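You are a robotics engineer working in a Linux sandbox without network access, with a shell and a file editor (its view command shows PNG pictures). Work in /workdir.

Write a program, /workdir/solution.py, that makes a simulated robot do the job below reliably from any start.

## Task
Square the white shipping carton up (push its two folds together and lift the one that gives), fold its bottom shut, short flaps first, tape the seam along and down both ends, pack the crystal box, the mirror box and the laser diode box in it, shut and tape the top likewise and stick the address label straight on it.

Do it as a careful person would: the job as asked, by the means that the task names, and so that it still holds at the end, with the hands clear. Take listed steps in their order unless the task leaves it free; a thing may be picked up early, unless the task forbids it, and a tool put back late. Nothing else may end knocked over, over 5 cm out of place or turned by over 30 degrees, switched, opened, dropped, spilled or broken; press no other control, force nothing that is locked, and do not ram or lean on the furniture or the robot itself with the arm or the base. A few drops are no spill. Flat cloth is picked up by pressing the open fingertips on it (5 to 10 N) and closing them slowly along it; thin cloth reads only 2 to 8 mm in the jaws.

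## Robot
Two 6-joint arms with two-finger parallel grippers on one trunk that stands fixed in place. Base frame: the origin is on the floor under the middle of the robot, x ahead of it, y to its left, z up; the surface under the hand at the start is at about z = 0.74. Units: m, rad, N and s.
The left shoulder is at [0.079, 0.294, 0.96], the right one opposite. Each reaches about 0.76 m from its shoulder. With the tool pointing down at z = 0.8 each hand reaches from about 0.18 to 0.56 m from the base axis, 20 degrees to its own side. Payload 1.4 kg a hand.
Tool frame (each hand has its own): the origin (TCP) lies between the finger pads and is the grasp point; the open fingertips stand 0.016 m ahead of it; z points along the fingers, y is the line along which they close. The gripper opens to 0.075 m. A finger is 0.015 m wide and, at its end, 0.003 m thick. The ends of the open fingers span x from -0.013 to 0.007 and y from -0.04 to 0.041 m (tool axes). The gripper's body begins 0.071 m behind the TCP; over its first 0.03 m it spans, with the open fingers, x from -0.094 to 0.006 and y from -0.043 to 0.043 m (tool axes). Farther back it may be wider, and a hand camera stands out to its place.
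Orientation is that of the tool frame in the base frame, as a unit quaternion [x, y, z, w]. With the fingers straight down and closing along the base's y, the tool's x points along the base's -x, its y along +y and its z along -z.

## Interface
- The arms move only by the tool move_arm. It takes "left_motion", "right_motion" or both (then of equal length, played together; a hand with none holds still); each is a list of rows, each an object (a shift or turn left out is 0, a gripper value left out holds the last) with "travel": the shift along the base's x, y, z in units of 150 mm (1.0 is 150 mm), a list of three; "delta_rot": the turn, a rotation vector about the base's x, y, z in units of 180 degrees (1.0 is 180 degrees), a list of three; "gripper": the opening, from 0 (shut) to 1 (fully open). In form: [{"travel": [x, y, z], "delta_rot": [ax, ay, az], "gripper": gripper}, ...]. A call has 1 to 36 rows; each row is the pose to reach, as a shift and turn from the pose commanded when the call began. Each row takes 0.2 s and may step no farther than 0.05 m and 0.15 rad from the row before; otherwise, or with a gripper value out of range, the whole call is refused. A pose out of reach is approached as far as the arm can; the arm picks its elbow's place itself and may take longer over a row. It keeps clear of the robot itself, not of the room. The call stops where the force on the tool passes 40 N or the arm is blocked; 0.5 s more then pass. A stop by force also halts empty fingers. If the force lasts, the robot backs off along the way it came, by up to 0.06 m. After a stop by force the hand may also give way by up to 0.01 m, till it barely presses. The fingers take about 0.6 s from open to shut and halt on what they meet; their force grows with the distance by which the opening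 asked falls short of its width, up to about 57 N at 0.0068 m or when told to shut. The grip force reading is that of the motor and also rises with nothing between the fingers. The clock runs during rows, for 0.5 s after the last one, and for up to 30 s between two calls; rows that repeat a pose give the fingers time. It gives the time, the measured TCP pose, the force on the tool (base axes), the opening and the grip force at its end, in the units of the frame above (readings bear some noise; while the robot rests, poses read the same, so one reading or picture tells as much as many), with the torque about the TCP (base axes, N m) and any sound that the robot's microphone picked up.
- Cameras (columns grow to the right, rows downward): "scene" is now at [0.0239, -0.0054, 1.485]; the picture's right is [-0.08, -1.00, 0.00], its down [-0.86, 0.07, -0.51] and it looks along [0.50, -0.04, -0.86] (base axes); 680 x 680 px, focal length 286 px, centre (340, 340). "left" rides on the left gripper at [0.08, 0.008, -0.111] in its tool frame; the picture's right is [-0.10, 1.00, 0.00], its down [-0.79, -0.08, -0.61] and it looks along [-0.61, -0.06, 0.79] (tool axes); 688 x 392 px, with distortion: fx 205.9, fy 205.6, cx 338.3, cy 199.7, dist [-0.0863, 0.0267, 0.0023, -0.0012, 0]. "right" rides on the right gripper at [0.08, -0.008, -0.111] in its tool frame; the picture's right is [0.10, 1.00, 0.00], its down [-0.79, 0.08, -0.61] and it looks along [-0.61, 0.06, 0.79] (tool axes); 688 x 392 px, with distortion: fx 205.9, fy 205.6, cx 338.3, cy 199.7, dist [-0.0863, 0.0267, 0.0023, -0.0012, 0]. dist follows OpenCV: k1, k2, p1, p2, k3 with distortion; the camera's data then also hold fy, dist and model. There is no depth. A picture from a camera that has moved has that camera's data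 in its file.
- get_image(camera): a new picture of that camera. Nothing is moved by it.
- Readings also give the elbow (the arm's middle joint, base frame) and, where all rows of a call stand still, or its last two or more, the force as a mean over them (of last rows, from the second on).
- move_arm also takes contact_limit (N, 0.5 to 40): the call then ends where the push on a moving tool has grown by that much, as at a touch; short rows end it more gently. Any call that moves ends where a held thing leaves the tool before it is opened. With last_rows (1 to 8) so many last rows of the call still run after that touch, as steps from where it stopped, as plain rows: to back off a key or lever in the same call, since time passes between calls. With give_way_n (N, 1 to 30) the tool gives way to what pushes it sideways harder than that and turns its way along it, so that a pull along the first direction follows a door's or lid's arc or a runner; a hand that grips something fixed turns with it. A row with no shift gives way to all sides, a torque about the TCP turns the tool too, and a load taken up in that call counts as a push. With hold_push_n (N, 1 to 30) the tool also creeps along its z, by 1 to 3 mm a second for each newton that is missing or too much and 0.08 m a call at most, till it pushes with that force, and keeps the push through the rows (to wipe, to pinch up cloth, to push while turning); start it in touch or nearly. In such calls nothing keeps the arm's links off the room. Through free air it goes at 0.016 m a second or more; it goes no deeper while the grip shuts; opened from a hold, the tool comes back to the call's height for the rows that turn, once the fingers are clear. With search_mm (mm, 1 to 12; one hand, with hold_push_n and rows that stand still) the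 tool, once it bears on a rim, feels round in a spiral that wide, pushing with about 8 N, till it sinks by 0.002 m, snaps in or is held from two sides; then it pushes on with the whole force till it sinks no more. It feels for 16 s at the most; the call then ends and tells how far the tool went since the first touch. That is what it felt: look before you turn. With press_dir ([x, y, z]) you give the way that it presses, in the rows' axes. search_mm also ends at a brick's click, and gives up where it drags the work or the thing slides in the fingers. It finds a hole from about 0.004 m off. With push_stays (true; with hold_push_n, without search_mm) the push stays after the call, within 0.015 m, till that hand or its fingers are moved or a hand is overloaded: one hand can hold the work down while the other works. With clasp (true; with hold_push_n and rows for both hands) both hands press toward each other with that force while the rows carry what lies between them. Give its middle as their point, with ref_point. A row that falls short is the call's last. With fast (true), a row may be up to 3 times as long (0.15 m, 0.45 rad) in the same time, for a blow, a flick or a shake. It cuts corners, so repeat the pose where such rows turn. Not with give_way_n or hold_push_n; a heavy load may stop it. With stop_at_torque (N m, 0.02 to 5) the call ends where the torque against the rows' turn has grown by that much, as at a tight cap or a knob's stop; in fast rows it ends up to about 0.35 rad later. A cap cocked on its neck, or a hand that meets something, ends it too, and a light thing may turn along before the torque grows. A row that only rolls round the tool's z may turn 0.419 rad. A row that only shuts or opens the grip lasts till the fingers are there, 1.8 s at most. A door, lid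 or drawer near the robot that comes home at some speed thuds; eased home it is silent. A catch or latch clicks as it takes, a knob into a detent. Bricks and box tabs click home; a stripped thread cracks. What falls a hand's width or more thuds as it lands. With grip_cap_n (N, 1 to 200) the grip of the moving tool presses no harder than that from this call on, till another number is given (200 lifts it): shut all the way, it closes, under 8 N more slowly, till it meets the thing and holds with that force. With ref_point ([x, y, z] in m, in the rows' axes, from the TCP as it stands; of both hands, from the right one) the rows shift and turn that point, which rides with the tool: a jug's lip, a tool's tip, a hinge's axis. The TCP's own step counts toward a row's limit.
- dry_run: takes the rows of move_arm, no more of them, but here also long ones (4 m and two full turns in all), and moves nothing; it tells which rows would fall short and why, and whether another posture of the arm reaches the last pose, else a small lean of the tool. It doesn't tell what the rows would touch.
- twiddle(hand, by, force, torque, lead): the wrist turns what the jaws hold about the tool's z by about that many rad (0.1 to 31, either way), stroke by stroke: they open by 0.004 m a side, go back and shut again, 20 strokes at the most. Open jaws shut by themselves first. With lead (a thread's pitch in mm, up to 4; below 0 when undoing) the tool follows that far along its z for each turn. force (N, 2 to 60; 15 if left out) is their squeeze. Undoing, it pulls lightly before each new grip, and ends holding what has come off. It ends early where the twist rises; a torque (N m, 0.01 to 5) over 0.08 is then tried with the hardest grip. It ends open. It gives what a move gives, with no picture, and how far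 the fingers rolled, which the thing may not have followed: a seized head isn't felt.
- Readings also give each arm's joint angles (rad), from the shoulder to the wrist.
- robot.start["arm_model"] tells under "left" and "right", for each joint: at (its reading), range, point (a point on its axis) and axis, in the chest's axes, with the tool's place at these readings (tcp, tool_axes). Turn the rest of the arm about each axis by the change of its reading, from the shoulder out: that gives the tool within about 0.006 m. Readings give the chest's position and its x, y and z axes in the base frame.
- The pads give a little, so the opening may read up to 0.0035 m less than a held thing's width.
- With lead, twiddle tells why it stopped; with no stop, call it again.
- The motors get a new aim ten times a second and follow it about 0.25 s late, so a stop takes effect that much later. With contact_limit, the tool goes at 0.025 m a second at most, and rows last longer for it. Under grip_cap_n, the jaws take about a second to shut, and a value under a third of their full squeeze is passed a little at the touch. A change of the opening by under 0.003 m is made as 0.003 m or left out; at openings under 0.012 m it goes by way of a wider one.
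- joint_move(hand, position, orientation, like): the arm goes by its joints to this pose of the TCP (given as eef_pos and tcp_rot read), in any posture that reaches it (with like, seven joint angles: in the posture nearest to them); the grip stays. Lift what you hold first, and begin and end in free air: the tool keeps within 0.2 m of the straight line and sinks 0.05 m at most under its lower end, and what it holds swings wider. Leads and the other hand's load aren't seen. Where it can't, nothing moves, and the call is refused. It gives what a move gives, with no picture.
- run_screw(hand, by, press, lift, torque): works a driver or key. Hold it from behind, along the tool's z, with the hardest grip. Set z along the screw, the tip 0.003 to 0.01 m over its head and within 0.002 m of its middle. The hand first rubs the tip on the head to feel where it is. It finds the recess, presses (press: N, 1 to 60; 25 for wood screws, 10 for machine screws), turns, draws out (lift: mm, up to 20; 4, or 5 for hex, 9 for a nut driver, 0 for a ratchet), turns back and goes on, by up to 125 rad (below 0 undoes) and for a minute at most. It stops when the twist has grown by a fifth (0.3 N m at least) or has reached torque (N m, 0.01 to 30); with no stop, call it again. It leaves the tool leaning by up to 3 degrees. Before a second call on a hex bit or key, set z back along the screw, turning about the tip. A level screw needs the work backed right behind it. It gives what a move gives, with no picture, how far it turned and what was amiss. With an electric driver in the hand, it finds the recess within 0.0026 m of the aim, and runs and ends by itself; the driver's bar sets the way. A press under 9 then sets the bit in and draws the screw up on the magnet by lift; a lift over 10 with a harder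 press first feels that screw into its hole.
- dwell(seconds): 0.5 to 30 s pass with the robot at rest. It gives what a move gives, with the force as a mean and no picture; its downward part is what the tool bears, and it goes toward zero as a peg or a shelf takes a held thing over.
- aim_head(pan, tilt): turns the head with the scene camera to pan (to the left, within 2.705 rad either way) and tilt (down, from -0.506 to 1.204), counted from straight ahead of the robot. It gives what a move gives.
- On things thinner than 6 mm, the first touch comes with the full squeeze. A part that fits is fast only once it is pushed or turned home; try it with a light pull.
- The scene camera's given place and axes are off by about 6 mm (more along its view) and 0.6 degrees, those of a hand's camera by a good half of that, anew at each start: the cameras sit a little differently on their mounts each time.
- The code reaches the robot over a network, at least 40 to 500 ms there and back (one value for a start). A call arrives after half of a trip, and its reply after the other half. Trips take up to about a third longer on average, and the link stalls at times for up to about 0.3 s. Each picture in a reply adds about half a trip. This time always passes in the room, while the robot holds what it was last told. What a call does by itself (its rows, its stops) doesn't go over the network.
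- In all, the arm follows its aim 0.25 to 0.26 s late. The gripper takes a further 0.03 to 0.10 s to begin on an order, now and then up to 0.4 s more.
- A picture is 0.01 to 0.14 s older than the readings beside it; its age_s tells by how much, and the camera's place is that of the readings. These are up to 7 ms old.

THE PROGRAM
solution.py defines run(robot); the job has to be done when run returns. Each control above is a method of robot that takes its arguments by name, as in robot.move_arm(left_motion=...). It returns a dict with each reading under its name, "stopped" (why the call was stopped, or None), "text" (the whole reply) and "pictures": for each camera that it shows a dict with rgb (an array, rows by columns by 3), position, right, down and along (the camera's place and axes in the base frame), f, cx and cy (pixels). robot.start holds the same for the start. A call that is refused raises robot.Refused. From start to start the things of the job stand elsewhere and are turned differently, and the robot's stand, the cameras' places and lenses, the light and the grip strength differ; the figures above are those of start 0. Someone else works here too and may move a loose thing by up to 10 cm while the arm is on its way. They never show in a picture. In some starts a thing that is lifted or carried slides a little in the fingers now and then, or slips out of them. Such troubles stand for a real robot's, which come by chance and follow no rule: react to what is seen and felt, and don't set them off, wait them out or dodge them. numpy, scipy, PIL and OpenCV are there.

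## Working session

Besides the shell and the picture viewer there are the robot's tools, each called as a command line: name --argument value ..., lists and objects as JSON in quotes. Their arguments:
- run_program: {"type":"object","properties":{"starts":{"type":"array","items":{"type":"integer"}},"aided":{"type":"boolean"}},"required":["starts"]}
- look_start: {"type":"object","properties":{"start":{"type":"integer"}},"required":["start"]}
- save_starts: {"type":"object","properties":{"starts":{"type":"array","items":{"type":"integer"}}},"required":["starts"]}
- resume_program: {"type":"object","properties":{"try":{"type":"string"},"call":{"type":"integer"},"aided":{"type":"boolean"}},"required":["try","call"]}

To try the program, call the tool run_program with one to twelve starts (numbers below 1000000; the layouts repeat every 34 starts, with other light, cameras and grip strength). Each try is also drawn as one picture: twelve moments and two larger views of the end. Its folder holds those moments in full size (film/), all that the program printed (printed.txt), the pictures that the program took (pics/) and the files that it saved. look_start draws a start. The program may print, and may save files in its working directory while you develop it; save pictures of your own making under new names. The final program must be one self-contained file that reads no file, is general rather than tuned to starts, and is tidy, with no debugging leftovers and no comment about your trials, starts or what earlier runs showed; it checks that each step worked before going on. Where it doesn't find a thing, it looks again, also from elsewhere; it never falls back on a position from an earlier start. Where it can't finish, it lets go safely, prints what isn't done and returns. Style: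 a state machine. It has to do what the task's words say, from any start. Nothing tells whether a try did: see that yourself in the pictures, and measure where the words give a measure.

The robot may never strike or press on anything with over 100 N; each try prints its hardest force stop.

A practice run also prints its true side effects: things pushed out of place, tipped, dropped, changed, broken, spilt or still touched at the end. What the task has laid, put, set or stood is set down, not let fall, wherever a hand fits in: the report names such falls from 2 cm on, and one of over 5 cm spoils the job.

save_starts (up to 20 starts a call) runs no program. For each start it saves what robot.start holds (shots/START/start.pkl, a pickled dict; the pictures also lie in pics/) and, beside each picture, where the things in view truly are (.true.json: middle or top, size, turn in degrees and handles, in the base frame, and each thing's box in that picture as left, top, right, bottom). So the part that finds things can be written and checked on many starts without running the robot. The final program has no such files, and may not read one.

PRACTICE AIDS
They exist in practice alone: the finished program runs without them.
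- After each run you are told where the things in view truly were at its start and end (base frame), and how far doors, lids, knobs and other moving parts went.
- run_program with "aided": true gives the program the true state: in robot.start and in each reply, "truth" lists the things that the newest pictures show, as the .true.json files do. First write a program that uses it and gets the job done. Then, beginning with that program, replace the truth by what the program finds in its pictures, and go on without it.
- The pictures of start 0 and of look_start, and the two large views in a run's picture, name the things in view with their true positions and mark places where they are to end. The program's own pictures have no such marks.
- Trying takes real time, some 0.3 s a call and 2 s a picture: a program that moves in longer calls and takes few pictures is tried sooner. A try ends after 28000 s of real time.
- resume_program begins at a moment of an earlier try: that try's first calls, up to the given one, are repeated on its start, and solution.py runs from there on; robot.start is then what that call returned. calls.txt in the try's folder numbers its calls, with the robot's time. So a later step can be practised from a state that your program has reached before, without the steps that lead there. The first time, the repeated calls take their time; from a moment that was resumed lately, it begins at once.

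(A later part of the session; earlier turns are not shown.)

View /workdir/runs/149_start104/film.png

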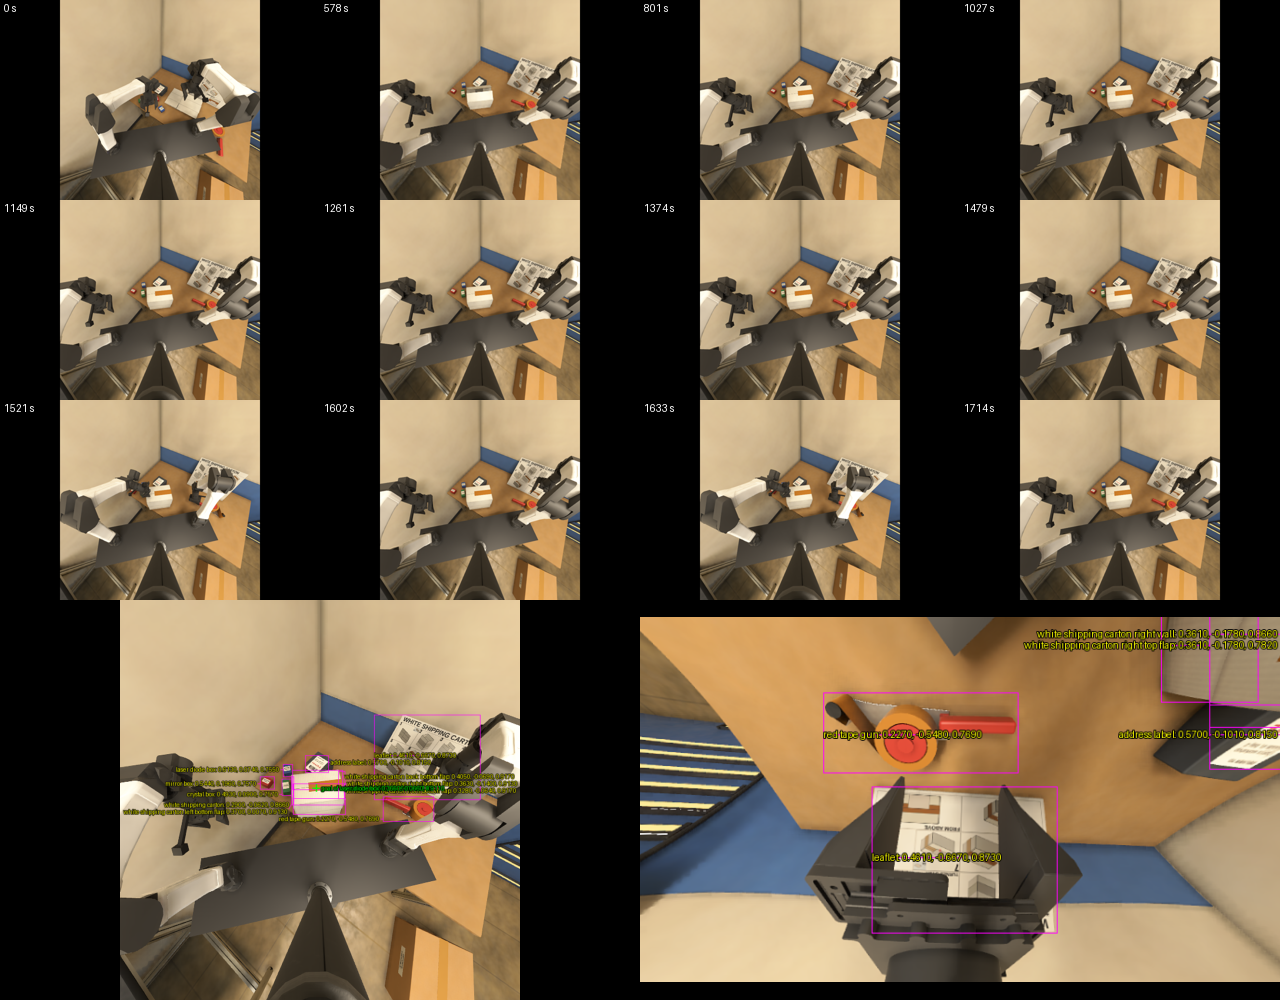

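```bash
cd /workdir && cat src/64_tape.py
```

```text
    # ------------------------------------------------------------ taping

    def hold_down(self, rim, z=.004, grip=.04, lean=0., force=(0, 0, -9)):
        """The left fingertips on both sides of the seam."""
        return pushing('left', over(rim, 'left', (0, HOLD_Y, z), 48, grip, lean), rim.R @ force)

    def brace(self, rim, off=0., force=(0, 0, 0)):
        """The left hand astride the carton's left edge: one fingertip on the top, the other behind the end wall."""
        middle = np.array([0, LONG - .03 * cos(36) + off, .004 - .03 * sin(36) + off])
        return pushing('left', at(rim(middle), rim.R @ ori(-90, 36, -90), .06, [-.003, 0, .016]), rim.R @ force)

    def take_brace(self, rim):
        self.arms.move(by_joints=True, left=[self.brace(rim, .045)])
        self.arms.move(.012, left=[self.brace(rim, .005), self.brace(rim, 0, (0, -1, -8))])

    def shut_flaps(self, rim):
        """Presses both long flaps down; then the left hand spreads its fingers over the seam and holds them alone."""
        arms = self.arms

        def tip(hand, angle, off=0.):
            return on_long_flap(rim, hand, angle, HOLD_Y - .065 * (hand == 'right'), off)

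        arms.move(by_joints=True, **{h: [raised(tip(h, 25, .015), .04, 0.)] for h in HANDS})
        arms.move(.02, **{h: [tip(h, 25, .015)] for h in HANDS})
        self.bend(**{h: [pushing(h, tip(h, a), rim.R @ flap_force(-s * X, a) * share)
                         for a, share in ((35, .2), (50, .5), (65, .8), (80, 1), (90, 1.4))] for h, s in SIDE.items()})
        arms.move(.01, left=[pushing('left', over(rim, 'left', (-.018, HOLD_Y, .004), 48, 0., 15), -6 * Z)])
        arms.move(.008, hold=2, left=[self.hold_down(rim, .009, lean=15, force=(0, 0, -6)), self.hold_down(rim)])
        arms.shift(.02, right=[rim.R @ [0, -.01, .03], rim.R @ [0, -.14, .08]])
        self.home('right')

    def roller(self, rim, point, lean, force=(0, 0, 0)):
        """The waypoint that has the gun's roller at a point of the carton, its handle leaning back along the seam."""
        p, R = self.held
        R_tool = rim.R @ rot(X, lean) @ np.column_stack([-Z, -Y, -X]) @ R.T
        way = at(rim(point), R_tool, None, p + R @ ROLLER)
        return pushing('right', self.bearing_gun(way), rim.R @ force, p + R @ ROLLER)

    def bearing_gun(self, way):
        return pushing('right', way, GUN_WEIGHT * Z, self.held[0] + self.held[1] @ GUN_MIDDLE)

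    def sight_gun(self):
        tool = self.arms.pose('right')
        self.held = refit_held(self.eyes.look(), GUN, tool, self.held) or refit_held(self.eyes.look('right'), GUN, tool, self.held)
        log('    held', self.held and (np.round(self.held[0] * 1e3), np.round(np.degrees(rotvec(self.held[1] @ np.diag([1, -1, -1]) @ rot(Y, 20))), 1)))
        if self.held is None:
            raise Failed('the tape gun is not in the hand')

    def roll(self, rim, inward, points, lean):
        """Feels for a face with the roller, presses it on, and rolls it through the points, steering out what it misses them by.

        Gives the waypoint at which the roller is off the face again, and how much deeper than thought the face was met.
        """
        arms, shift, depth = self.arms, np.zeros(3), -.012
        steps = [(points[0], force) for force in (0, 0, 1.5, 2, 3.5, ROLLING_FORCE)] + [(point, ROLLING_FORCE) for point in points[1:]]
        for point, force in steps:
            point = np.array(point) + depth * inward
            against = {'left': [self.brace(rim, 0, (0, -1 - force, -8))]} if inward[1] else {}
            arms.move(.008, .05, right=[self.roller(rim, point + shift, lean, force * inward)], **against)
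            miss = rim.local(arms.point('right', self.held[0] + self.held[1] @ ROLLER)) - point
            if force:
                depth += miss @ inward
                miss -= miss @ inward * inward
            shift = np.clip(shift - (.6 if force else 1) * miss, -.03, .03)
            log('    roll', np.round(point * 1e3), force, np.round(miss * 1e3), np.round(depth * 1e3), np.round(shift * 1e3), arms.heard)
            if np.linalg.norm(miss) > .035 or depth > .03:
                raise Failed('the roller has left its track')
        return self.roller(rim, point + shift - .02 * inward, lean), depth

    def tape(self):
        """Lays a strip from past the seam's middle to its right end and down that wall, and draws it off."""
        self.park_gun()
        arms, rim = self.arms, self.carton_at(self.end, 'shut', .04) if self.strips else self.find_carton('loose')
        if self.strips:
            self.take_brace(rim)
        else:
            self.shut_flaps(rim)
        grasp = self.take_gun(self.gun_place, backward=True)
        place = moved(grasp, self.gun, self.gun_place)
        via = [self.bearing_gun(way) for way in (raised(place, .03), raised(place, .1), (self.spot(.05, -.345, .27), ori(self.spot.yaw + 40, 34)))]
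        rim = self.find_carton('shut')
        arms.move(.015, right=[self.bearing_gun(raised(grasp, .03))])
        self.way_back['right'] = via[::-1] + [place]
        arms.move(.03, .11, hold=1, right=via[1:] + [self.roller(rim, (0, -.16, .05), 18), self.roller(rim, (0, -.04, .05), 10)])
        self.sight_gun()
        wall, top = -LONG - ROLLER_RADIUS, .004 + ROLLER_RADIUS
        off, depth = self.roll(rim, -Z, [(0, y, top) for y in (.016, 0, -.017, -.034, -.051, -.068, -.085, -.099)], 8)
        if not self.strips:
            arms.shift(.02, left=[.02 * Z, rim.R @ [0, .04, .06]])
            self.take_brace(rim)
        arms.move(.012, .05, right=[off, self.roller(rim, (0, wall - .012, top + .01), 14), self.roller(rim, (0, wall - .014, -.005 - depth), 18)])
        off, _ = self.roll(rim, Y, [(0, wall, z - depth) for z in (-.007, -.02, -.033, -.046, -.056)], 18)
        arms.move(.012, .05, right=[off], left=[self.brace(rim, 0, (0, 0, -10))])
        arms.move(.02, .08, right=[self.roller(rim, (0, -.2, .04), 18)])
        self.put_back('right', after_stop=False)
        arms.move(.02, left=[self.brace(rim, .005), self.brace(rim, .045)])
        self.home()
        return self.check_tape

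    def check_tape(self):
        """Looks for the strip on the seam's right half and on the end wall below it."""
        rim = self.find_carton('loose')
        seam = self.eyes.look().share('tape', rim(spread(.008, (-.1, -.005), .004)))
        self.arms.move(by_joints=True, hold=1, right=[(rim(-.01, -.2, .03), rim.R @ ori(75, 30), OPEN)])
        wall = self.eyes.look('right').share('tape', rim(spread(.008, (-LONG, -LONG), (-.035, -.008))))
        self.home('right')
        log('    taped', seam, wall)
        if min(seam, wall) < .75:
            return self.tape
        self.strips += 1
        return self.turn_carton if self.strips == 1 else self.tip_over if self.end == 'bottom' else self.return_gun

    def turn_carton(self):
        """Turns the carton end for end, in two strokes, with a hand at each of two opposite corners."""
        arms, rim = self.arms, self.find_carton('shut')
        done = rim.yaw - self.spot.yaw
        if done > 172:
            self.carton = Frame(*rim.p[:2], rim.yaw - 180)
            return self.tape
        outward, end = (X, 110) if done < 70 else (-Y, 180)
        stand = self.short_of_feeder(self.stand(self.end), (WIDE + .013, LONG + .013), 180)
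        stages = [Frame(*(rim.p + min(2 * t, 1) * (stand.p - rim.p))[:2], rim.yaw + t * (end - done), rim.p[2]) for t in np.linspace(0, 1, 12)]
        arms.move(by_joints=True, **{h: [raised(peg(rim, h, s * outward, .016), .08, 0.)] for h, s in SIDE.items()})
        arms.move(.02, **{h: [peg(rim, h, s * outward, .016)] for h, s in SIDE.items()})
        arms.move(.012, .08, hold=1, **{h: [peg(stage, h, s * outward, -.002) for stage in stages] for h, s in SIDE.items()})
        arms.move(.015, **{h: [peg(stages[-1], h, s * outward, .014), raised(peg(stages[-1], h, s * outward, .014), .08)] for h, s in SIDE.items()})
        self.home()
        self.carton = Frame(*stages[-1].pose)
        return self.turn_carton

    def tip_over(self):
        """Lifts the carton between both hands and lays it on its far wall, with the open end toward the robot."""
        arms, start = self.arms, self.carton_at('bottom', 'shut', .035)
        end = Frame(*self.spot(.005, STANDS['packing'][1] - .005)[:2], self.spot.yaw)

        def carried(*steps):
            return {h: [clasp(Frame(*(start.pose + roll / 90 * (end.pose - start.pose)), TABLE + height), h, roll, off, force)
                        for roll, height, off, force in steps] for h in HANDS}

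        arms.move(by_joints=True, **carried((20, .19, .03, 0)))
        arms.move(.015, **carried((0, .126, .018, 0), (0, .126, .005, 0)))
        arms.move(.006, hold=1, **carried((0, .126, 0, 7)))
        arms.move(.012, .06, **carried((0, .138, 0, 7), (15, .154, 0, 7), (30, .16, 0, 7), (45, .156, 0, 7), (60, .143, 0, 7)))
        if arms.miss(*HANDS) > .018:
            raise Failed('the carton has slipped from between the hands')
        arms.move(.012, .06, **carried((75, .12, 0, 7), (90, .088, 0, 7)))
        arms.move(.005, hold=1, **carried((90, .077, 0, 7)))
        arms.move(.012, **carried((90, .079, .01, 0), (80, .11, .025, 0), (55, .2, .035, 0)))
        self.home()
        return self.check_tipped

    def check_tipped(self):
        if find_tube(self.eyes.look(), self.spot, True) is None:
            return self.tip_over
        self.end, self.strips = 'top', 0
        return self.stand_up

    # ------------------------------------------------------------ packing

    def pack(self):
        """Sets the next box down on the carton's floor."""
        name = next(n for n in PACKING if n in self.boxes)
        arms, (along, halfway, (x, y, pitch, slant)), (_, width, height) = self.arms, PACKING[name], BOXES[name][1]
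        self.carton_at('packing', 'up', .012)
        solids = [(self.carton, standing_parts(RIM['top'], 'up')[0].corners)]
        grasp, room = self.box_grasp(name, pitch, [along], solids)
        log('    room', room)
        if room < 0:
            self.set_aside(name, solids)
            grasp, _ = self.box_grasp(name, pitch, [along], solids)
        _, grasp = self.take_box(name, grasp)
        arms.move(.025, left=[raised(grasp, .06)])
        self.find_carton('up')
        over_it, way_in = in_carton(self.carton, 0, .02, .25, 27, 15), in_carton(self.carton, *halfway[:2], .1, *halfway[2:])
        down = in_carton(self.carton, x, y, FLOOR + height - BOX_DEPTH + width / 2 * sin(slant), pitch, slant)
        beside = in_carton(self.carton, -.04, .22, .245, 27, 15)
        self.way_back['left'].insert(0, beside)
        arms.move(.03, by_joints=True, left=[beside, over_it])
        self.check_hold('left', name, width)
        self.way_back['left'][:0] = [way_in, over_it]
        arms.move(.012, .06, left=[way_in])
        arms.track(3., 0, .008, .05, left=[way_in, raised(down, .04), raised(down, .012)])
        arms.move(.005, hold=1, left=[pushing('left', down, -1.5 * Z)])
        if arms.pose('left')[0][2] - down[0][2] > .045:
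            raise Failed(f'the {name} does not go down into the carton')
        self.way_back['left'], arms.carrying = None, False
        arms.move(.005, hold=3, squeeze=200, left=[(down[0] + (arms.pose('left')[0] - down[0]) * Z, down[1], width + .01)])
        arms.move(.012, .06, left=[raised(down, .045), way_in, over_it])
        return self.check_packing

    def check_packing(self):
        """Looks into the carton; the boxes that don't show there are still to be packed."""
        if self.arms.point('left', TIP)[1] > self.carton.p[1] + LONG:
            self.find_carton('up')
        self.arms.move(.03, by_joints=True, hold=1, left=[in_carton(self.carton, -.01, .06, .245, 30, 15), in_carton(self.carton, -.01, -.03, .225, 36, 15)])
        views = [self.eyes.look('left')]
        self.arms.move(.03, by_joints=True, left=[in_carton(self.carton, -.04, .2, .24, 27, 15)])
        self.home('left')
        views.append(self.eyes.look())
        self.boxes = {name: box for name, box in self.boxes.items() if not any(shows_inside(v, self.carton, name) for v in views)}
        return self.pack if self.boxes else self.fold_short_flaps

    # ------------------------------------------------------------ finishing

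    def return_gun(self):
        if stands_at(self.find_gun(), self.gun_home, .022):
            return self.stick_label
        self.lay_gun(self.gun_home)
        return self.return_gun

    def take_label(self):
        """Pinches the label's free end and draws it off the feeder."""
        arms, label = self.arms, self.search('address label', find_label, 'left')
        stations = ((-.1, .15), (-.084, .012), (-.052, .003), (-.07, .015), (-.1, .033), (-.1, .15))
        paths = [[(label(x, 0, LABEL_HEIGHT + z), ori(label.yaw, pitch, -90)) for x, z in stations] for pitch in (68, 60, 52)]
        path = arms.easiest('left', paths, self.solids(.004))

        def brightness():
            view = self.eyes.look('left')
            return np.percentile(sample(view.rgb, view.px(label(spread((-.015, .045), .028, LABEL_HEIGHT))))[:, 1], 70)

        arms.move(by_joints=True, hold=1, left=[(*path[0], .04)])
        before = brightness()
        arms.move(.02, left=path[1:2])
        arms.track(4., 1, .01, left=path[1:3])
        arms.fingers('left', 0., 20)
        for back in (.007, .013, .019):
            if arms.gap('left') > .0025:
                arms.fingers('left', .025)
                arms.move(.006, left=[(path[2][0] - back * label.R[:, 0], path[2][1], None, arms.lead['left'])])
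                arms.fingers('left', 0.)
        if arms.gap('left') > .0025:
            raise Failed('the fingers have more than the label between them')
        arms.move(.008, left=path[3:5])
        arms.move(.025, left=path[5:])
        log('    bright', before, brightness())
        if brightness() > .8 * before:
            raise Failed('the label is still on the feeder')

    def stick_label(self):
        """Lays the label's hanging end on the top; the right hand holds it there while the left lets go, and pats it down."""
        arms = self.arms
        self.find_carton('shut')
        self.take_label()
        place = self.label_place(self.find_carton('shut'))

        def holding(y, z, grip=None):
            return at(place(0, y, z), place.R @ ori(-90, 62, -90), grip)

        def patting(y, z, grip=None, force=0.):
            return pushing('right', over(place, 'right', (0, y, z), 45, grip), -force * Z)

        arms.move(.025, .09, by_joints=True, left=[holding(.012, .11)], right=[patting(-.13, .06, .04)])
        arms.move(.008, hold=1, left=[holding(y, z) for y, z in ((.012, .06), (.02, .045), (.026, .03), (.03, .015))])
        arms.move(.02, right=[patting(-.045, .03)])
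        arms.move(.008, hold=1, right=[patting(-.045, .004), patting(-.04, 0, force=7)])
        arms.move(.005, hold=2, squeeze=200, left=[holding(.03, .017, .014)])
        arms.move(.006, left=[holding(.065, .02), holding(.09, .04)])
        self.home('left')
        arms.move(.012, right=[patting(-.04, .015)])
        for grip, places in ((.02, np.linspace(-.04, .048, 7)), (.052, np.linspace(.048, -.05, 8))):
            arms.move(.008, right=[way for y in places for way in (patting(y, .012, grip), patting(y, .002), patting(y, 0, force=7),
                                                                  patting(y, 0, force=7), patting(y, .002), patting(y, .012))])
        arms.move(right=[patting(-.13, .07)])
        self.home('right')
        return self.check_label

    @staticmethod
    def label_place(rim):
        return Frame(*rim(LABEL_SHIFT, 0)[:2], rim.yaw, rim.p[2] + .004)

    def check_label(self):
        """The label shows where it covers the tape, and its edge there tells whether it is straight."""
        place, view = self.label_place(self.find_carton('shut')), self.eyes.look()
        if view.share('tape', place(spread((-.028, -.012), .035, 0))) > .4:
            return self.stick_label
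        edge = [Part(block(*LABEL_HALF[::-1], (0,)), 'white', 'tape')]
        askew = fit([(view, edge, lambda v: Frame(*v, place.p[2]))], place.pose, [.015, .015, 8])[0][2] - place.yaw
        log('    askew', askew)
        if abs(askew) > 7:
            print(f'Not done: the label is askew by {abs(askew):.0f} degrees.')
        return None
```

```bash
cd /workdir && grep -n "taped\|^#\|!!\|STATE" runs/149_start104/log.txt | sed -n 1,60p | cut -c1-160; cat dev/lib.py | head -60
```

```text
3:!! survey Failed('the table with the carton is not in view')
293:!! tape Failed('the arm was stopped (stopped in row 24 (right hand): the held thing left the tool; the commanded pose is now the measured one)')
307:    taped 0.0 0.0
395:!! tape Failed('the arm was stopped (stopped in row 25 (right hand): the held thing left the tool; the commanded pose is now the measured one)')
408:    taped 1.0 0.5476884245872498
417:!! tape Failed('the tape gun had to be dragged within reach')
430:    taped 1.0 0.47801506519317627
463:!! tape Failed('the arm was stopped (stopped in row 4 (right hand): the held thing left the tool; the commanded pose is now the measured one)')
476:    taped 1.0 0.5353564620018005
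559:    taped 1.0 0.5611729025840759
642:    taped 1.0 0.5334076881408691
725:    taped 1.0 0.503242015838623
808:    taped 1.0 0.5646851658821106
891:    taped 1.0 0.49784958362579346
974:    taped 1.0 0.47159144282341003
1057:    taped 1.0 0.5242817401885986
1140:    taped 1.0 0.4441797733306885
import glob,sys,pickle
exec(''.join(open(f).read() for f in sorted(glob.glob('/workdir/src/[0-5]*.py'))))
log=lambda *a:None
def views(run,cam='scene'):
    d=sorted(glob.glob(f'/workdir/runs/{run}'))[-1]; M=pickle.load(open(d+'/memo.pkl','rb'))[-1]; E=M['eyes']
    for i,p in enumerate(pickle.load(open(d+'/pics.pkl','rb'))):
        if p['cam']!=cam or p['who'].startswith('survey') or '<survey' in p['who']: continue
        P,R=camera_pose(p['pic'],E['mount'][cam])
        if cam!='scene':
            rd=np.array(p['read'][cam+'_eef_pos']),Rotation.from_quat(p['read'][cam+'_tcp_rot']).as_matrix(); e=M['arms']['error'][cam]
            a,b=tool_pose(cam,joints(cam,*rd)+e[:6]); p['tool']=(a+e[6:],b); P,R=carry(P,R,rd,p['tool'])
        yield i,View(p['pic'],P,R).sort_colours(E['white'],E['wood']),p
import json,re
def run_view(run,name):
    """a scene picture of a run, from its pics folder"""
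    d=sorted(glob.glob(f'/workdir/runs/{run}'))[-1]; E=pickle.load(open(d+'/memo.pkl','rb'))[-1]['eyes']
    shot=json.load(open(f'{d}/pics/{name}.json')); shot['rgb']=cv2.imread(f'{d}/pics/{name}.png')[...,::-1]
    return View(shot,*camera_pose(shot,E['mount'][name.split('_')[1]])).sort_colours(E['white'],E['wood'])
def job_of(run,k=1):
    d=sorted(glob.glob(f'/workdir/runs/{run}'))[-1]; return pickle.load(open(d+'/memo.pkl','rb'))[k]['job']
import os
def pic_after(run,call):
    """the name of the first picture taken after a call"""
    d=sorted(glob.glob(f'/workdir/runs/{run}'))[-1]
    calls=[int(l.split()[0]) for l in open(d+'/calls.txt') if 'get_image' in l]
    pics=sorted({f[:-4] for f in os.listdir(d+'/pics') if f.endswith('.png')},key=lambda f:int(f.split('_')[0]))[-len(calls):]
    return next((p for c,p in zip(calls,pics) if c>call),None)
```

```bash
cd /workdir && cat src/00_base.py src/20_arms.py src/50_hands.py src/60_job.py src/69_machine.py
```

```text
"""Sets up a shipping carton, packs three boxes in it, tapes it shut and labels it, with two arms.

Lengths are in metres and angles in degrees, except joint angles (rad). The carton's own frame has
x across the seam (away from the robot), y along the seam (to the left) and z up.
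"""
import re
from itertools import product

import cv2
import numpy as np
from scipy.optimize import least_squares
from scipy.spatial.transform import Rotation

X, Y, Z = np.eye(3)
TABLE = .74


def unit(v):
    return np.asarray(v, float) / np.linalg.norm(v)


def cap(v, most):
    return v * min(1., most / max(np.linalg.norm(v), 1e-9))


def wrap(angle, period=360.):
    return (angle + period / 2) % period - period / 2


def sin(angle):
    return np.sin(np.radians(angle))


def cos(angle):
    return np.cos(np.radians(angle))


def turn(rotvec):
    return Rotation.from_rotvec(rotvec).as_matrix()


def rotvec(R):
    return Rotation.from_matrix(R).as_rotvec()


def rot(axis, angle):
    return turn(unit(axis) * np.radians(angle))


def heading(v):
    return np.degrees(np.arctan2(v[1], v[0]))


def ori(yaw=0., pitch=0., roll=0.):
    """A tool orientation: the fingers point down, tipped by pitch toward the heading yaw, and rolled."""
    return rot(Z, yaw) @ rot(Y, 180 - pitch) @ rot(Z, roll)


class Frame:
    """A place on or over the table with a heading; calling it turns local coordinates into base ones."""

    def __init__(self, x, y, yaw, z=TABLE):
        self.p, self.yaw, self.R = np.array([x, y, z], float), float(yaw), rot(Z, yaw)

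    def __call__(self, x, y=None, z=0.):
        return self.p + np.asarray(x if y is None else [x, y, z], float) @ self.R.T

    def local(self, points):
        return (np.asarray(points) - self.p) @ self.R

    def raised(self, height):
        return Frame(*self.p[:2], self.yaw, self.p[2] + height)

    def off(self, other):
        return np.linalg.norm((self.p - other.p)[:2])

    @property
    def pose(self):
        return np.array([self.p[0], self.p[1], self.yaw])


def pushing(hand, way, force, local=TIP):
    """The waypoint with the added lead by which a point of the tool exerts a force there."""
    p, R, grip, lead = *way, *(None, None, None, 0.)[len(way):]
    return p, R, grip, lead + sag(hand, p, R, p + R @ local, force)


class Failed(Exception):
    """A step did not work out."""


class Arms:
    """Moves the arms through waypoints (position, orientation, opening, lead); None keeps a value.

    Waypoints are true poses: error holds how far each arm's joints and foot are from their readings.
    The joints are soft, so each arm is aimed beyond its waypoint by a lead, which takes up loads.
    """

    def __init__(self, robot):
        self.robot, self.last = robot, robot.start
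        self.error = {h: np.zeros(9) for h in HANDS}
        self.aim = {h: self.reading(h) for h in HANDS}
        self.goal = dict(self.aim)
        self.lead = {h: np.zeros(6) for h in HANDS}
        self.grip = {h: None for h in HANDS}
        self.heard, self.carrying = '', False

    def reading(self, hand):
        return np.array(self.last[hand + '_eef_pos']), Rotation.from_quat(self.last[hand + '_tcp_rot']).as_matrix()

    def pose(self, hand):
        p, R = tool_pose(hand, joints(hand, *self.reading(hand)) + self.error[hand][:6])
        return p + self.error[hand][6:], R

    def angles(self, hand, p, R, *_):
        """What the joints read at a true pose."""
        return joints(hand, p - self.error[hand][6:], R) - self.error[hand][:6]

    def nearest(self, hand, p, R):
        """The joint angles for a pose. Where it is out of reach, the orientation gives way before the fingertips' place."""
        q, low, high = self.angles(hand, p, R), LIMITS[:, 0] + .03, LIMITS[:, 1] - .03

        def misses(q):
            place, axes = tool_pose(hand, q + self.error[hand][:6])
            return np.append(place + self.error[hand][6:] + axes @ TIP - p - R @ TIP, .04 * rotvec(axes @ R.T))

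        inside = np.clip(q, low, high)
        return q if (q == inside).all() else least_squares(misses, inside, bounds=(low - .001, high + .001), max_nfev=12).x

    def margin(self, hand, path):
        """How far the joints stay from their limits (rad) and the hand from the body (dm); negative if the path is out of reach."""
        q = np.array([self.angles(hand, *way) for way in path])
        return min((q - LIMITS[:, 0]).min(), (LIMITS[:, 1] - q).min(), 10 * clearance(path, BODY))

    def easiest(self, hand, paths, solids=()):
        """The first of the paths that is easy to reach and clear of the solids, or else the one that comes nearest to that."""
        ranked = sorted(paths, key=lambda path: -min(self.margin(hand, path) / .11, clearance(path, solids) / .008, 1.))
        if self.margin(hand, ranked[0]) < -.35:
            raise Failed(f'the {hand} hand cannot reach there')
        return next((path for path in ranked[:12] if self._passes_body(hand, path)), ranked[0])

    def _passes_body(self, hand, path):
        """Where a path comes near the robot's body, asks the robot whether there is room to spare."""
        close = [way[0] for way in path if clearance([way], BODY) < .04]
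        if not close:
            return True
        ways = sorted((way for way in path if np.linalg.norm(way[0] - close[0]) < .1), key=lambda way: -way[0][2])
        poses = [tool_pose(hand, self.nearest(hand, p - .005 * X - .003 * Z, R)) for p, R, *_ in ways]
        return not any('fall short' in key for key in self.robot.dry_run(**{hand + '_motion': [self._row(hand, *pose, OPEN) for pose in poses]}))

    def point(self, hand, local):
        p, R = self.pose(hand)
        return p + R @ local

    def miss(self, *hands):
        """How far the hands are, at most, from their last waypoints."""
        return max(np.linalg.norm(self.pose(h)[0] - self.goal[h][0]) for h in hands)

    def gap(self, hand):
        return self.last[hand + '_finger_gap']

    def push(self, hand, local=(0, 0, 0)):
        """The force that a point of the tool exerts, judged by how far the joints stay behind their aim."""
        p, R = self.pose(hand)
        behind = joints(hand, *self.aim[hand]) - joints(hand, *self.reading(hand))
        per_newton = np.column_stack([sag(hand, p, R, p + R @ local, axis) for axis in (X, Y, Z)])
        weight = np.sqrt(STIFFNESS)
        return np.linalg.lstsq(per_newton * weight[:, None], behind * weight, rcond=None)[0]

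    def rest(self, seconds):
        self.last = self.robot.dwell(seconds=seconds)

    def move(self, speed=.035, spin=.12, hold=0, by_joints=False, squeeze=None, **paths):
        """Plays the paths of one or both hands together, waypoint by waypoint. The speeds are per row of 0.2 s."""
        rows = {h: [] for h in paths}
        for i in range(max(map(len, paths.values()))):
            legs = {h: self._leg(h, path[min(i, len(path) - 1)], by_joints) for h, path in paths.items()}
            count = max(self._count(leg, speed, spin) for leg, _ in legs.values())
            for h, (leg, grip) in legs.items():
                rows[h] += [(*leg(k / count), grip) for k in range(1, count + 1)]
        for h in rows:
            rows[h] += [rows[h][-1]] * hold
        self._send(rows, {} if squeeze is None else {'grip_cap_n': squeeze})

    def _leg(self, hand, way, by_joints):
        """The aim as a function of the progress toward a waypoint, and the opening to ask for on the way."""
        (p0, R0), lead0 = self.goal[hand], self.lead[hand]
        p, R, grip, lead = *way, *(None, None, None, np.zeros(6))[len(way):]
        p, R = p0 if p is None else np.asarray(p, float), R0 if R is None else R
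        q0, q1, twist = self.nearest(hand, p0, R0), self.nearest(hand, p, R), rotvec(R @ R0.T)

        def leg(t):
            q = q0 + t * (q1 - q0) if by_joints else self.nearest(hand, p0 + t * (p - p0), turn(t * twist) @ R0)
            return tool_pose(hand, np.clip(q + lead0 + t * (lead - lead0), LIMITS[:, 0] + .015, LIMITS[:, 1] - .015))

        self.goal[hand], self.lead[hand] = (p, R), lead
        self.grip[hand] = self.grip[hand] if grip is None else grip
        return leg, self.grip[hand]

    @staticmethod
    def _count(leg, speed, spin):
        poses = [leg(t) for t in np.linspace(0, 1, 7)]
        return int(1 + sum(max(np.linalg.norm(b[0] - a[0]) / speed, np.linalg.norm(rotvec(b[1] @ a[1].T)) / spin)
                           for a, b in zip(poses, poses[1:])))

    def _row(self, hand, p, R, grip):
        row = {'travel': ((p - self.aim[hand][0]) / .15).tolist(), 'delta_rot': (rotvec(R @ self.aim[hand][1].T) / np.pi).tolist()}
        return row if grip is None else {**row, 'gripper': grip / OPEN}

    def _next_call(self, rows):
        """The motions for one call, with steps put in where a row would be too long; and, after each step, the aims and the rows done."""
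        now, call, progress, done = dict(self.aim), {}, [], 0
        while done < len(rows) and len(progress) < MOST_ROWS:
            steps = [(p - now[h][0], rotvec(R @ now[h][1].T)) for h, p, R, _ in rows[done]]
            parts = int(1 + max(max(np.linalg.norm(s) / .049, np.linalg.norm(t) / .147) for s, t in steps))
            for (h, _, _, grip), (shift, twist) in zip(rows[done], steps):
                now[h] = now[h][0] + shift / parts, turn(twist / parts) @ now[h][1]
                call.setdefault(h + '_motion', []).append(self._row(h, *now[h], grip))
            done += parts == 1
            progress.append((dict(now), done))
        return call, progress

    def _send(self, rows, options):
        """Sends the rows in as many calls as it takes, and goes on after a row that falls a little short."""
        rows, interrupted = list(zip(*([(h, *row) for row in hand_rows] for h, hand_rows in rows.items()))), 0
        self.heard = ''
        while rows:
            call, progress = self._next_call(rows)
            self.last = self.robot.move_arm(**call, **options)
            self.heard += str(self.last.get('heard', ''))
            stop = self.last['stopped']
            if not stop:
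                short = re.findall(r'row (\d+):.*?short by ([\d.]+) m', str([v for k, v in self.last.items() if 'out of reach' in k]))
                self.aim, done = progress[min((int(row) for row, _ in short), default=0) - 1]
                rows = rows[done:]
                if all(float(distance) < .015 for _, distance in short):
                    continue
                self.slacken(*HANDS)
                raise Failed('a pose is out of reach')
            still = tuple((h, *self.aim[h], None) for h in HANDS if h + '_motion' not in call)
            self.aim = {h: self.reading(h) for h in HANDS}
            if 'held thing' not in stop or self.carrying or interrupted == 2:
                self.slacken(*HANDS)
                raise Failed(f'the arm was stopped ({stop})')
            reached = min(range(progress[-1][1] or 1), key=lambda i: sum(np.linalg.norm(p - self.aim[h][0]) for h, p, _, _ in rows[i]))
            rows, interrupted = [row + still for row in rows[reached:]], interrupted + 1

    def slacken(self, *hands):
        """Takes where the hands are as their waypoints, so that the next move eases off from there."""
        for h in hands:
            self.goal[h] = self.pose(h)
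            self.lead[h] = joints(h, *self.aim[h]) - joints(h, *self.reading(h))

    def track(self, most=12., again=0, speed=.015, spin=.08, **paths):
        """Follows the paths against resistance, adding to the lead what each waypoint is missed by.

        No hand is led to push with more than about `most` newtons.
        """
        for i in range(max(map(len, paths.values())) + again):
            lead = {}
            for h in paths:
                lead[h] = self.lead[h]
                if i:
                    lead[h] = lead[h] + .8 * (self.nearest(h, *self.goal[h]) - joints(h, *self.reading(h)))
                    lead[h] = np.clip(lead[h] * min(1., most / max(np.linalg.norm(self.push(h)), 1e-6)), -.3, .3)
            self.move(speed, spin, **{h: [(*path[min(i, len(path) - 1)], None)[:3] + (lead[h],)] for h, path in paths.items()})

    def shift(self, speed=.03, **shifts):
        """Moves hands from where they are by the given shifts, one after the other, and drops their leads."""
        self.slacken(*shifts)
        self.move(speed, **{h: [(self.goal[h][0] + s,) for s in np.reshape(shift, (-1, 3))] for h, shift in shifts.items()})

    def fingers(self, hand, grip, squeeze=None):
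        self.move(hold=2, squeeze=squeeze, **{hand: [(None, None, grip, self.lead[hand])]})

    def resync(self, *hands, within=.008):
        """At rest in free air the hands are aimed just their leads beyond where they are; this clears what a stop has left over."""
        for h in hands:
            p, R = tool_pose(h, joints(h, *self.reading(h)) + self.lead[h])
            if np.linalg.norm(p - self.aim[h][0]) > within or np.linalg.norm(rotvec(R @ self.aim[h][1].T)) > 4.5 * within:
                self.aim[h] = p, R
                self.slacken(h)


# ---------------------------------------------------------------- handling

HOME = {'left': (np.array([.24, .31, 1.]), ori(0, 5)), 'right': (np.array([.22, -.48, 1.]), ori(-45, 5))}
LOOKOUTS = {hand: [(np.array([x, s * y - .1, z]), ori(s * yaw, pitch, s * roll)) for x, y, z, yaw, pitch, roll in (
    (.33, .3, .89, -45, 10, 0), (.35, .19, .9, -88, 45, 0), (.4, .12, .89, -40, 35, 60), (.33, .06, .92, 0, 5, 0),
    (.4, .12, .89, -40, 35, -70))] for hand, s in SIDE.items()}
SEARCH_POSES = {hand: [(np.array([x, s * y, .98]), ori(s * yaw, 0)) for x, y, yaw in poses] for hand, s, poses in (
    ('left', 1, ((.3, .25, 0), (.3, .15, -45))), ('right', -1, ((.3, .4, 0), (.2, .5, 70))))}


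def raised(way, height, grip=None):
    return way[0] + height * Z, way[1], grip


def backed(way, distance, grip=None):
    return way[0] - distance * way[1][:, 2], way[1], grip


def leaning(hand, point, lean):
    """The turn that tips a hanging tool away from the hand's shoulder."""
    return rot(np.cross(point - shoulder(hand), Z), lean)


def moved(way, old, new):
    """The waypoint that stands to the new frame as this one does to the old."""
    return (new(old.local(way[0])), new.R @ old.R.T @ way[1], *way[2:])


class Handling:
    """What the states of the job have in common: looking for things, taking them up and setting them down."""

    def __init__(self, robot):
        self.robot, self.arms = robot, Arms(robot)
        self.eyes, self.way_back = Eyes(robot, self.arms), {h: None for h in HANDS}

    def home(self, *hands):
        hands = hands or HANDS
        self.arms.move(.045, .14, by_joints=True, hold=1, **{h: [HOME[h]] for h in hands})
        self.arms.resync(*hands)

    def search(self, what, find, hand):
        """Looks for a thing with the scene camera, and then with the hand out of its way and with the hand's own."""
        found = find(self.eyes.look())
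        for way in SEARCH_POSES[hand]:
            if found is None:
                self.arms.move(by_joints=True, hold=1, **{hand: [way]})
                found = find(self.eyes.look()) or find(self.eyes.look(hand))
                self.home(hand)
        if found is None:
            raise Failed(f'the {what} is not to be seen')
        return found

    def take(self, hand, what, parts, frame, grasp, width, squeeze, hover=.085):
        """Grips a thing from above, after a last look at it from there. Gives its frame and the grasp."""
        arms = self.arms
        arms.move(by_joints=True, **{hand: [raised(grasp, hover + .05, OPEN)]})
        arms.move(hold=1, **{hand: [raised(grasp, hover)]})
        seen = refine(self.eyes.look(hand), parts, frame)
        if seen is None:
            raise Failed(f'the {what} is no longer where it was')
        grasp = moved(grasp, frame, seen)
        arms.move(.014, hold=1, **{hand: [raised(grasp, .04, min(width + .03, OPEN)), grasp]})
        if arms.miss(hand) > .016:
            raise Failed(f'something is in the way to the {what}')
        arms.fingers(hand, 0., squeeze)
        self.way_back[hand] = [raised(grasp, .12), raised(grasp, .03), grasp]
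        self.check_hold(hand, what, width)
        arms.carrying = True
        return seen, grasp

    def check_hold(self, hand, what, width):
        if not .55 * width < self.arms.gap(hand) < width + .006:
            raise Failed(f'the {what} is not in the fingers')

    def let_go(self, hand, width, rise=.1):
        self.way_back[hand], self.arms.carrying = None, False
        self.arms.fingers(hand, min(width + .022, OPEN), 200)
        self.arms.shift(.025, **{hand: [.04 * Z, rise * Z]})

    def holds(self, hand):
        return self.way_back[hand] is not None and self.arms.gap(hand) > .008

    def ease_off(self, hand):
        """Takes the load off a hand and draws it back and up, out of whatever it touches."""
        arms = self.arms
        arms.shift(.01, **{hand: [0 * Z]})
        if not self.holds(hand):
            self.way_back[hand] = None
            arms.fingers(hand, min(arms.gap(hand) + .012, OPEN), 200)
        back = .03 * Z - .04 * arms.pose(hand)[1][:, 2]
        arms.shift(.015, **{hand: [back * [0, 0, 1] if self.holds(hand) else back, back + .04 * Z]})

    def put_back(self, hand, after_stop=True):
        if self.holds(hand):
            self.arms.move(.025, .09, hold=1, **{hand: self.way_back[hand][:-1]})
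            if after_stop:
                self.arms.resync(hand, within=.015)
            self.arms.move(.008, hold=1, **{hand: self.way_back[hand][-1:]})
            self.let_go(hand, self.arms.gap(hand))
        self.way_back[hand] = None
        self.arms.carrying = any(self.way_back.values())


# ---------------------------------------------------------------- the job

BOX_SQUEEZE = 13.
HANDLE_WIDTH, HANDLE_GRASP = .022, np.array([.006, .002, .025])
GUN_WEIGHT, GUN_MIDDLE = 3.5, np.array([.13, .01, .03])
BESIDE = .16
MOST_ENTRIES, MOST_FAILURES = 12, 6
ROLLER, ROLLER_RADIUS = np.array([.2345, -.0325, .029]), .0125
SHUT_FINGERS = np.array([[x, side * np.interp(-z, (-.016, .02, .055), (.003, .0095, .027)), z] for side in (1, -1)
                         for z in np.arange(.016, -.04, -.004) for x in (.006, .9 * z - .024)])
HOLD_Y, ROLLING_FORCE = .075, 5.5
LEFT_TIP = np.array([0, OPEN / 2, .016])
RIM = {'bottom': .175, 'top': .103}
STANDS = {'bottom': (.005, .015), 'packing': (-.015, .035), 'top': (.02, -.035)}
BOX_DEPTH, FLOOR = .016, .008
LABEL_SHIFT = .028
# For each box: where along it the fingers take it, and (x, y, pitch, slant) of the fingertips halfway down and on the floor.
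PACKING = {'crystal box': (-.023, (.025, 0, 0, 18), (.04, .007, 0, 18)),
           'mirror box': (.007, (0, -.03, 14, 4), (-.004, -.059, 28, 0)),
           'laser diode box': (-.013, (-.005, -.002, 4, 5), (-.018, -.005, 6, 0))}


def on_fold(tube, opening, x, inward, above):
    """A point near the fold that rises as the lying tube opens."""
    return tube(x, -LONG - .15 * cos(opening) + inward, .15 * sin(opening) + above)


def on_top(tube, opening, inward):
    """The left fingertip of the open right hand on the lying tube's top."""
    R = tube.R @ rot(X, np.interp(opening, (90, 110), (22, 6))) @ ori(0, 8)
    return at(on_fold(tube, opening, -.01, inward, .005), R, OPEN, LEFT_TIP)


def on_flap(outward, angle, r, off=0.):
    """The point r from the hinge of the flap on that side, bent in by the angle, and off its outer face."""
    return outward * (abs(outward) @ [WIDE - .0015, LONG, 0] - r * sin(angle) + off * cos(angle)) + Z * (r * cos(angle) + off * sin(angle))


def over(rim, hand, point, tilt, grip=0., lean=0.):
    """The fingertips at a point of the carton, with the hand tilted toward its own end of the seam."""
    return at(rim(point), rim.R @ rot(Y, -lean) @ ori(-90 * SIDE[hand], tilt), grip, [.003, 0, .016])


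def on_long_flap(rim, hand, angle, y, off=0.):
    """The shut fingertips on a long flap: the left on the near one, the right on the far one."""
    return over(rim, hand, on_flap(-SIDE[hand] * X, angle, .057, off + .004) + y * Y, 45)


def flap_force(outward, angle):
    """The force that bends a flap, with a little more downward than it takes."""
    dip = max(angle, 35) + 8 * cos(angle)
    return abs(outward) @ [4.5, 3.2, 0] * np.interp(angle, (0, 25), (.3, 1)) * (-cos(dip) * outward - sin(dip) * Z)


def poke(rim, hand, angle, off=0., force=0.):
    """One fingertip on the short flap at the hand's end. It meets the upright flap at a low angle, at which its pad grips."""
    s, tilt, lean = SIDE[hand], np.interp(angle, (0, 20, 97), (28, 16, 15)), np.interp(angle, (0, 20, 97), (12, 16, 12))
    R = rim.R @ rot(Y, -lean) @ ori(-s * 90, tilt, -90 * s)
    tip = TIP + .022 * np.sign(R[:, 1] @ rim.R[:, 1] * s) * Y
    way = at(rim(on_flap(s * Y, angle, .056, off + .001) - .004 * X), R, .044, tip)
    return pushing(hand, way, force * rim.R @ [0, -s * cos(angle + 6), -sin(angle + 6)], tip)


def prop(rim, hand, off=0., force=0.):
    """The shut fingertips against the end wall at the hand's end."""
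    s = SIDE[hand]
    way = at(rim(0, s * (LONG + off + .002), -.016 + max(off - .01, 0)), rim.R @ ori(-80 * s, 64, -90 * s), 0.)
    return pushing(hand, way, -s * force * rim.R[:, 1])


def peg(rim, hand, outward, off=0., depth=.028):
    """The shut fingers hanging beside a wall, near the corner where they turn the carton to the left."""
    along = np.cross(Z, outward)
    point = rim((outward + along) * [WIDE, LONG, 0] - .022 * along - depth * Z)
    lean = np.interp(np.linalg.norm((point - shoulder(hand))[:2]), (.4, .56), (4, 34))
    R = leaning(hand, point, lean) @ ori(rim.yaw + heading(outward) - 90 * SIDE[hand])
    fingers = (SHUT_FINGERS - TIP) @ R.T @ rim.R
    return at(point + rim.R @ outward * (off - (fingers[fingers[:, 2] < depth] @ outward).min()), R, 0.)


    # ------------------------------------------------------------ the machine

    def recover(self):
        """Eases off, puts back what is still held and withdraws, so that a state can begin anew."""
        for hand in reversed(HANDS):
            for step in (self.ease_off, self.put_back, self.home):
                try:
                    step(hand)
                except (Failed, self.robot.Refused) as trouble:
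                    print(f'{step.__name__}: {trouble}')

    def run(self):
        checks = {self.square_up: self.check_square, self.stand_up: self.check_standing, self.tape: self.check_tape,
                  self.tip_over: self.check_tipped, self.pack: self.check_packing, self.stick_label: self.check_label}
        state, entries, failures = self.survey, {}, {}
        while state:
            key = state.__name__, self.end, self.strips, len(self.boxes)
            entries[key] = entries.get(key, 0) + 1
            if entries[key] > MOST_ENTRIES or failures.get(key, 0) > MOST_FAILURES:
                return print(f'Not done: {key[0]} ({self.end}) and all that follows it.')
            try:
                state = state()
            except (Failed, self.robot.Refused) as trouble:
                print(f'{key[0]}: {trouble}')
                failures[key] = failures.get(key, 0) + 1
                self.recover()
                state = checks.get(state, state)
        print('The job is at its end.')


def run(robot):
    Job(robot).run()
```

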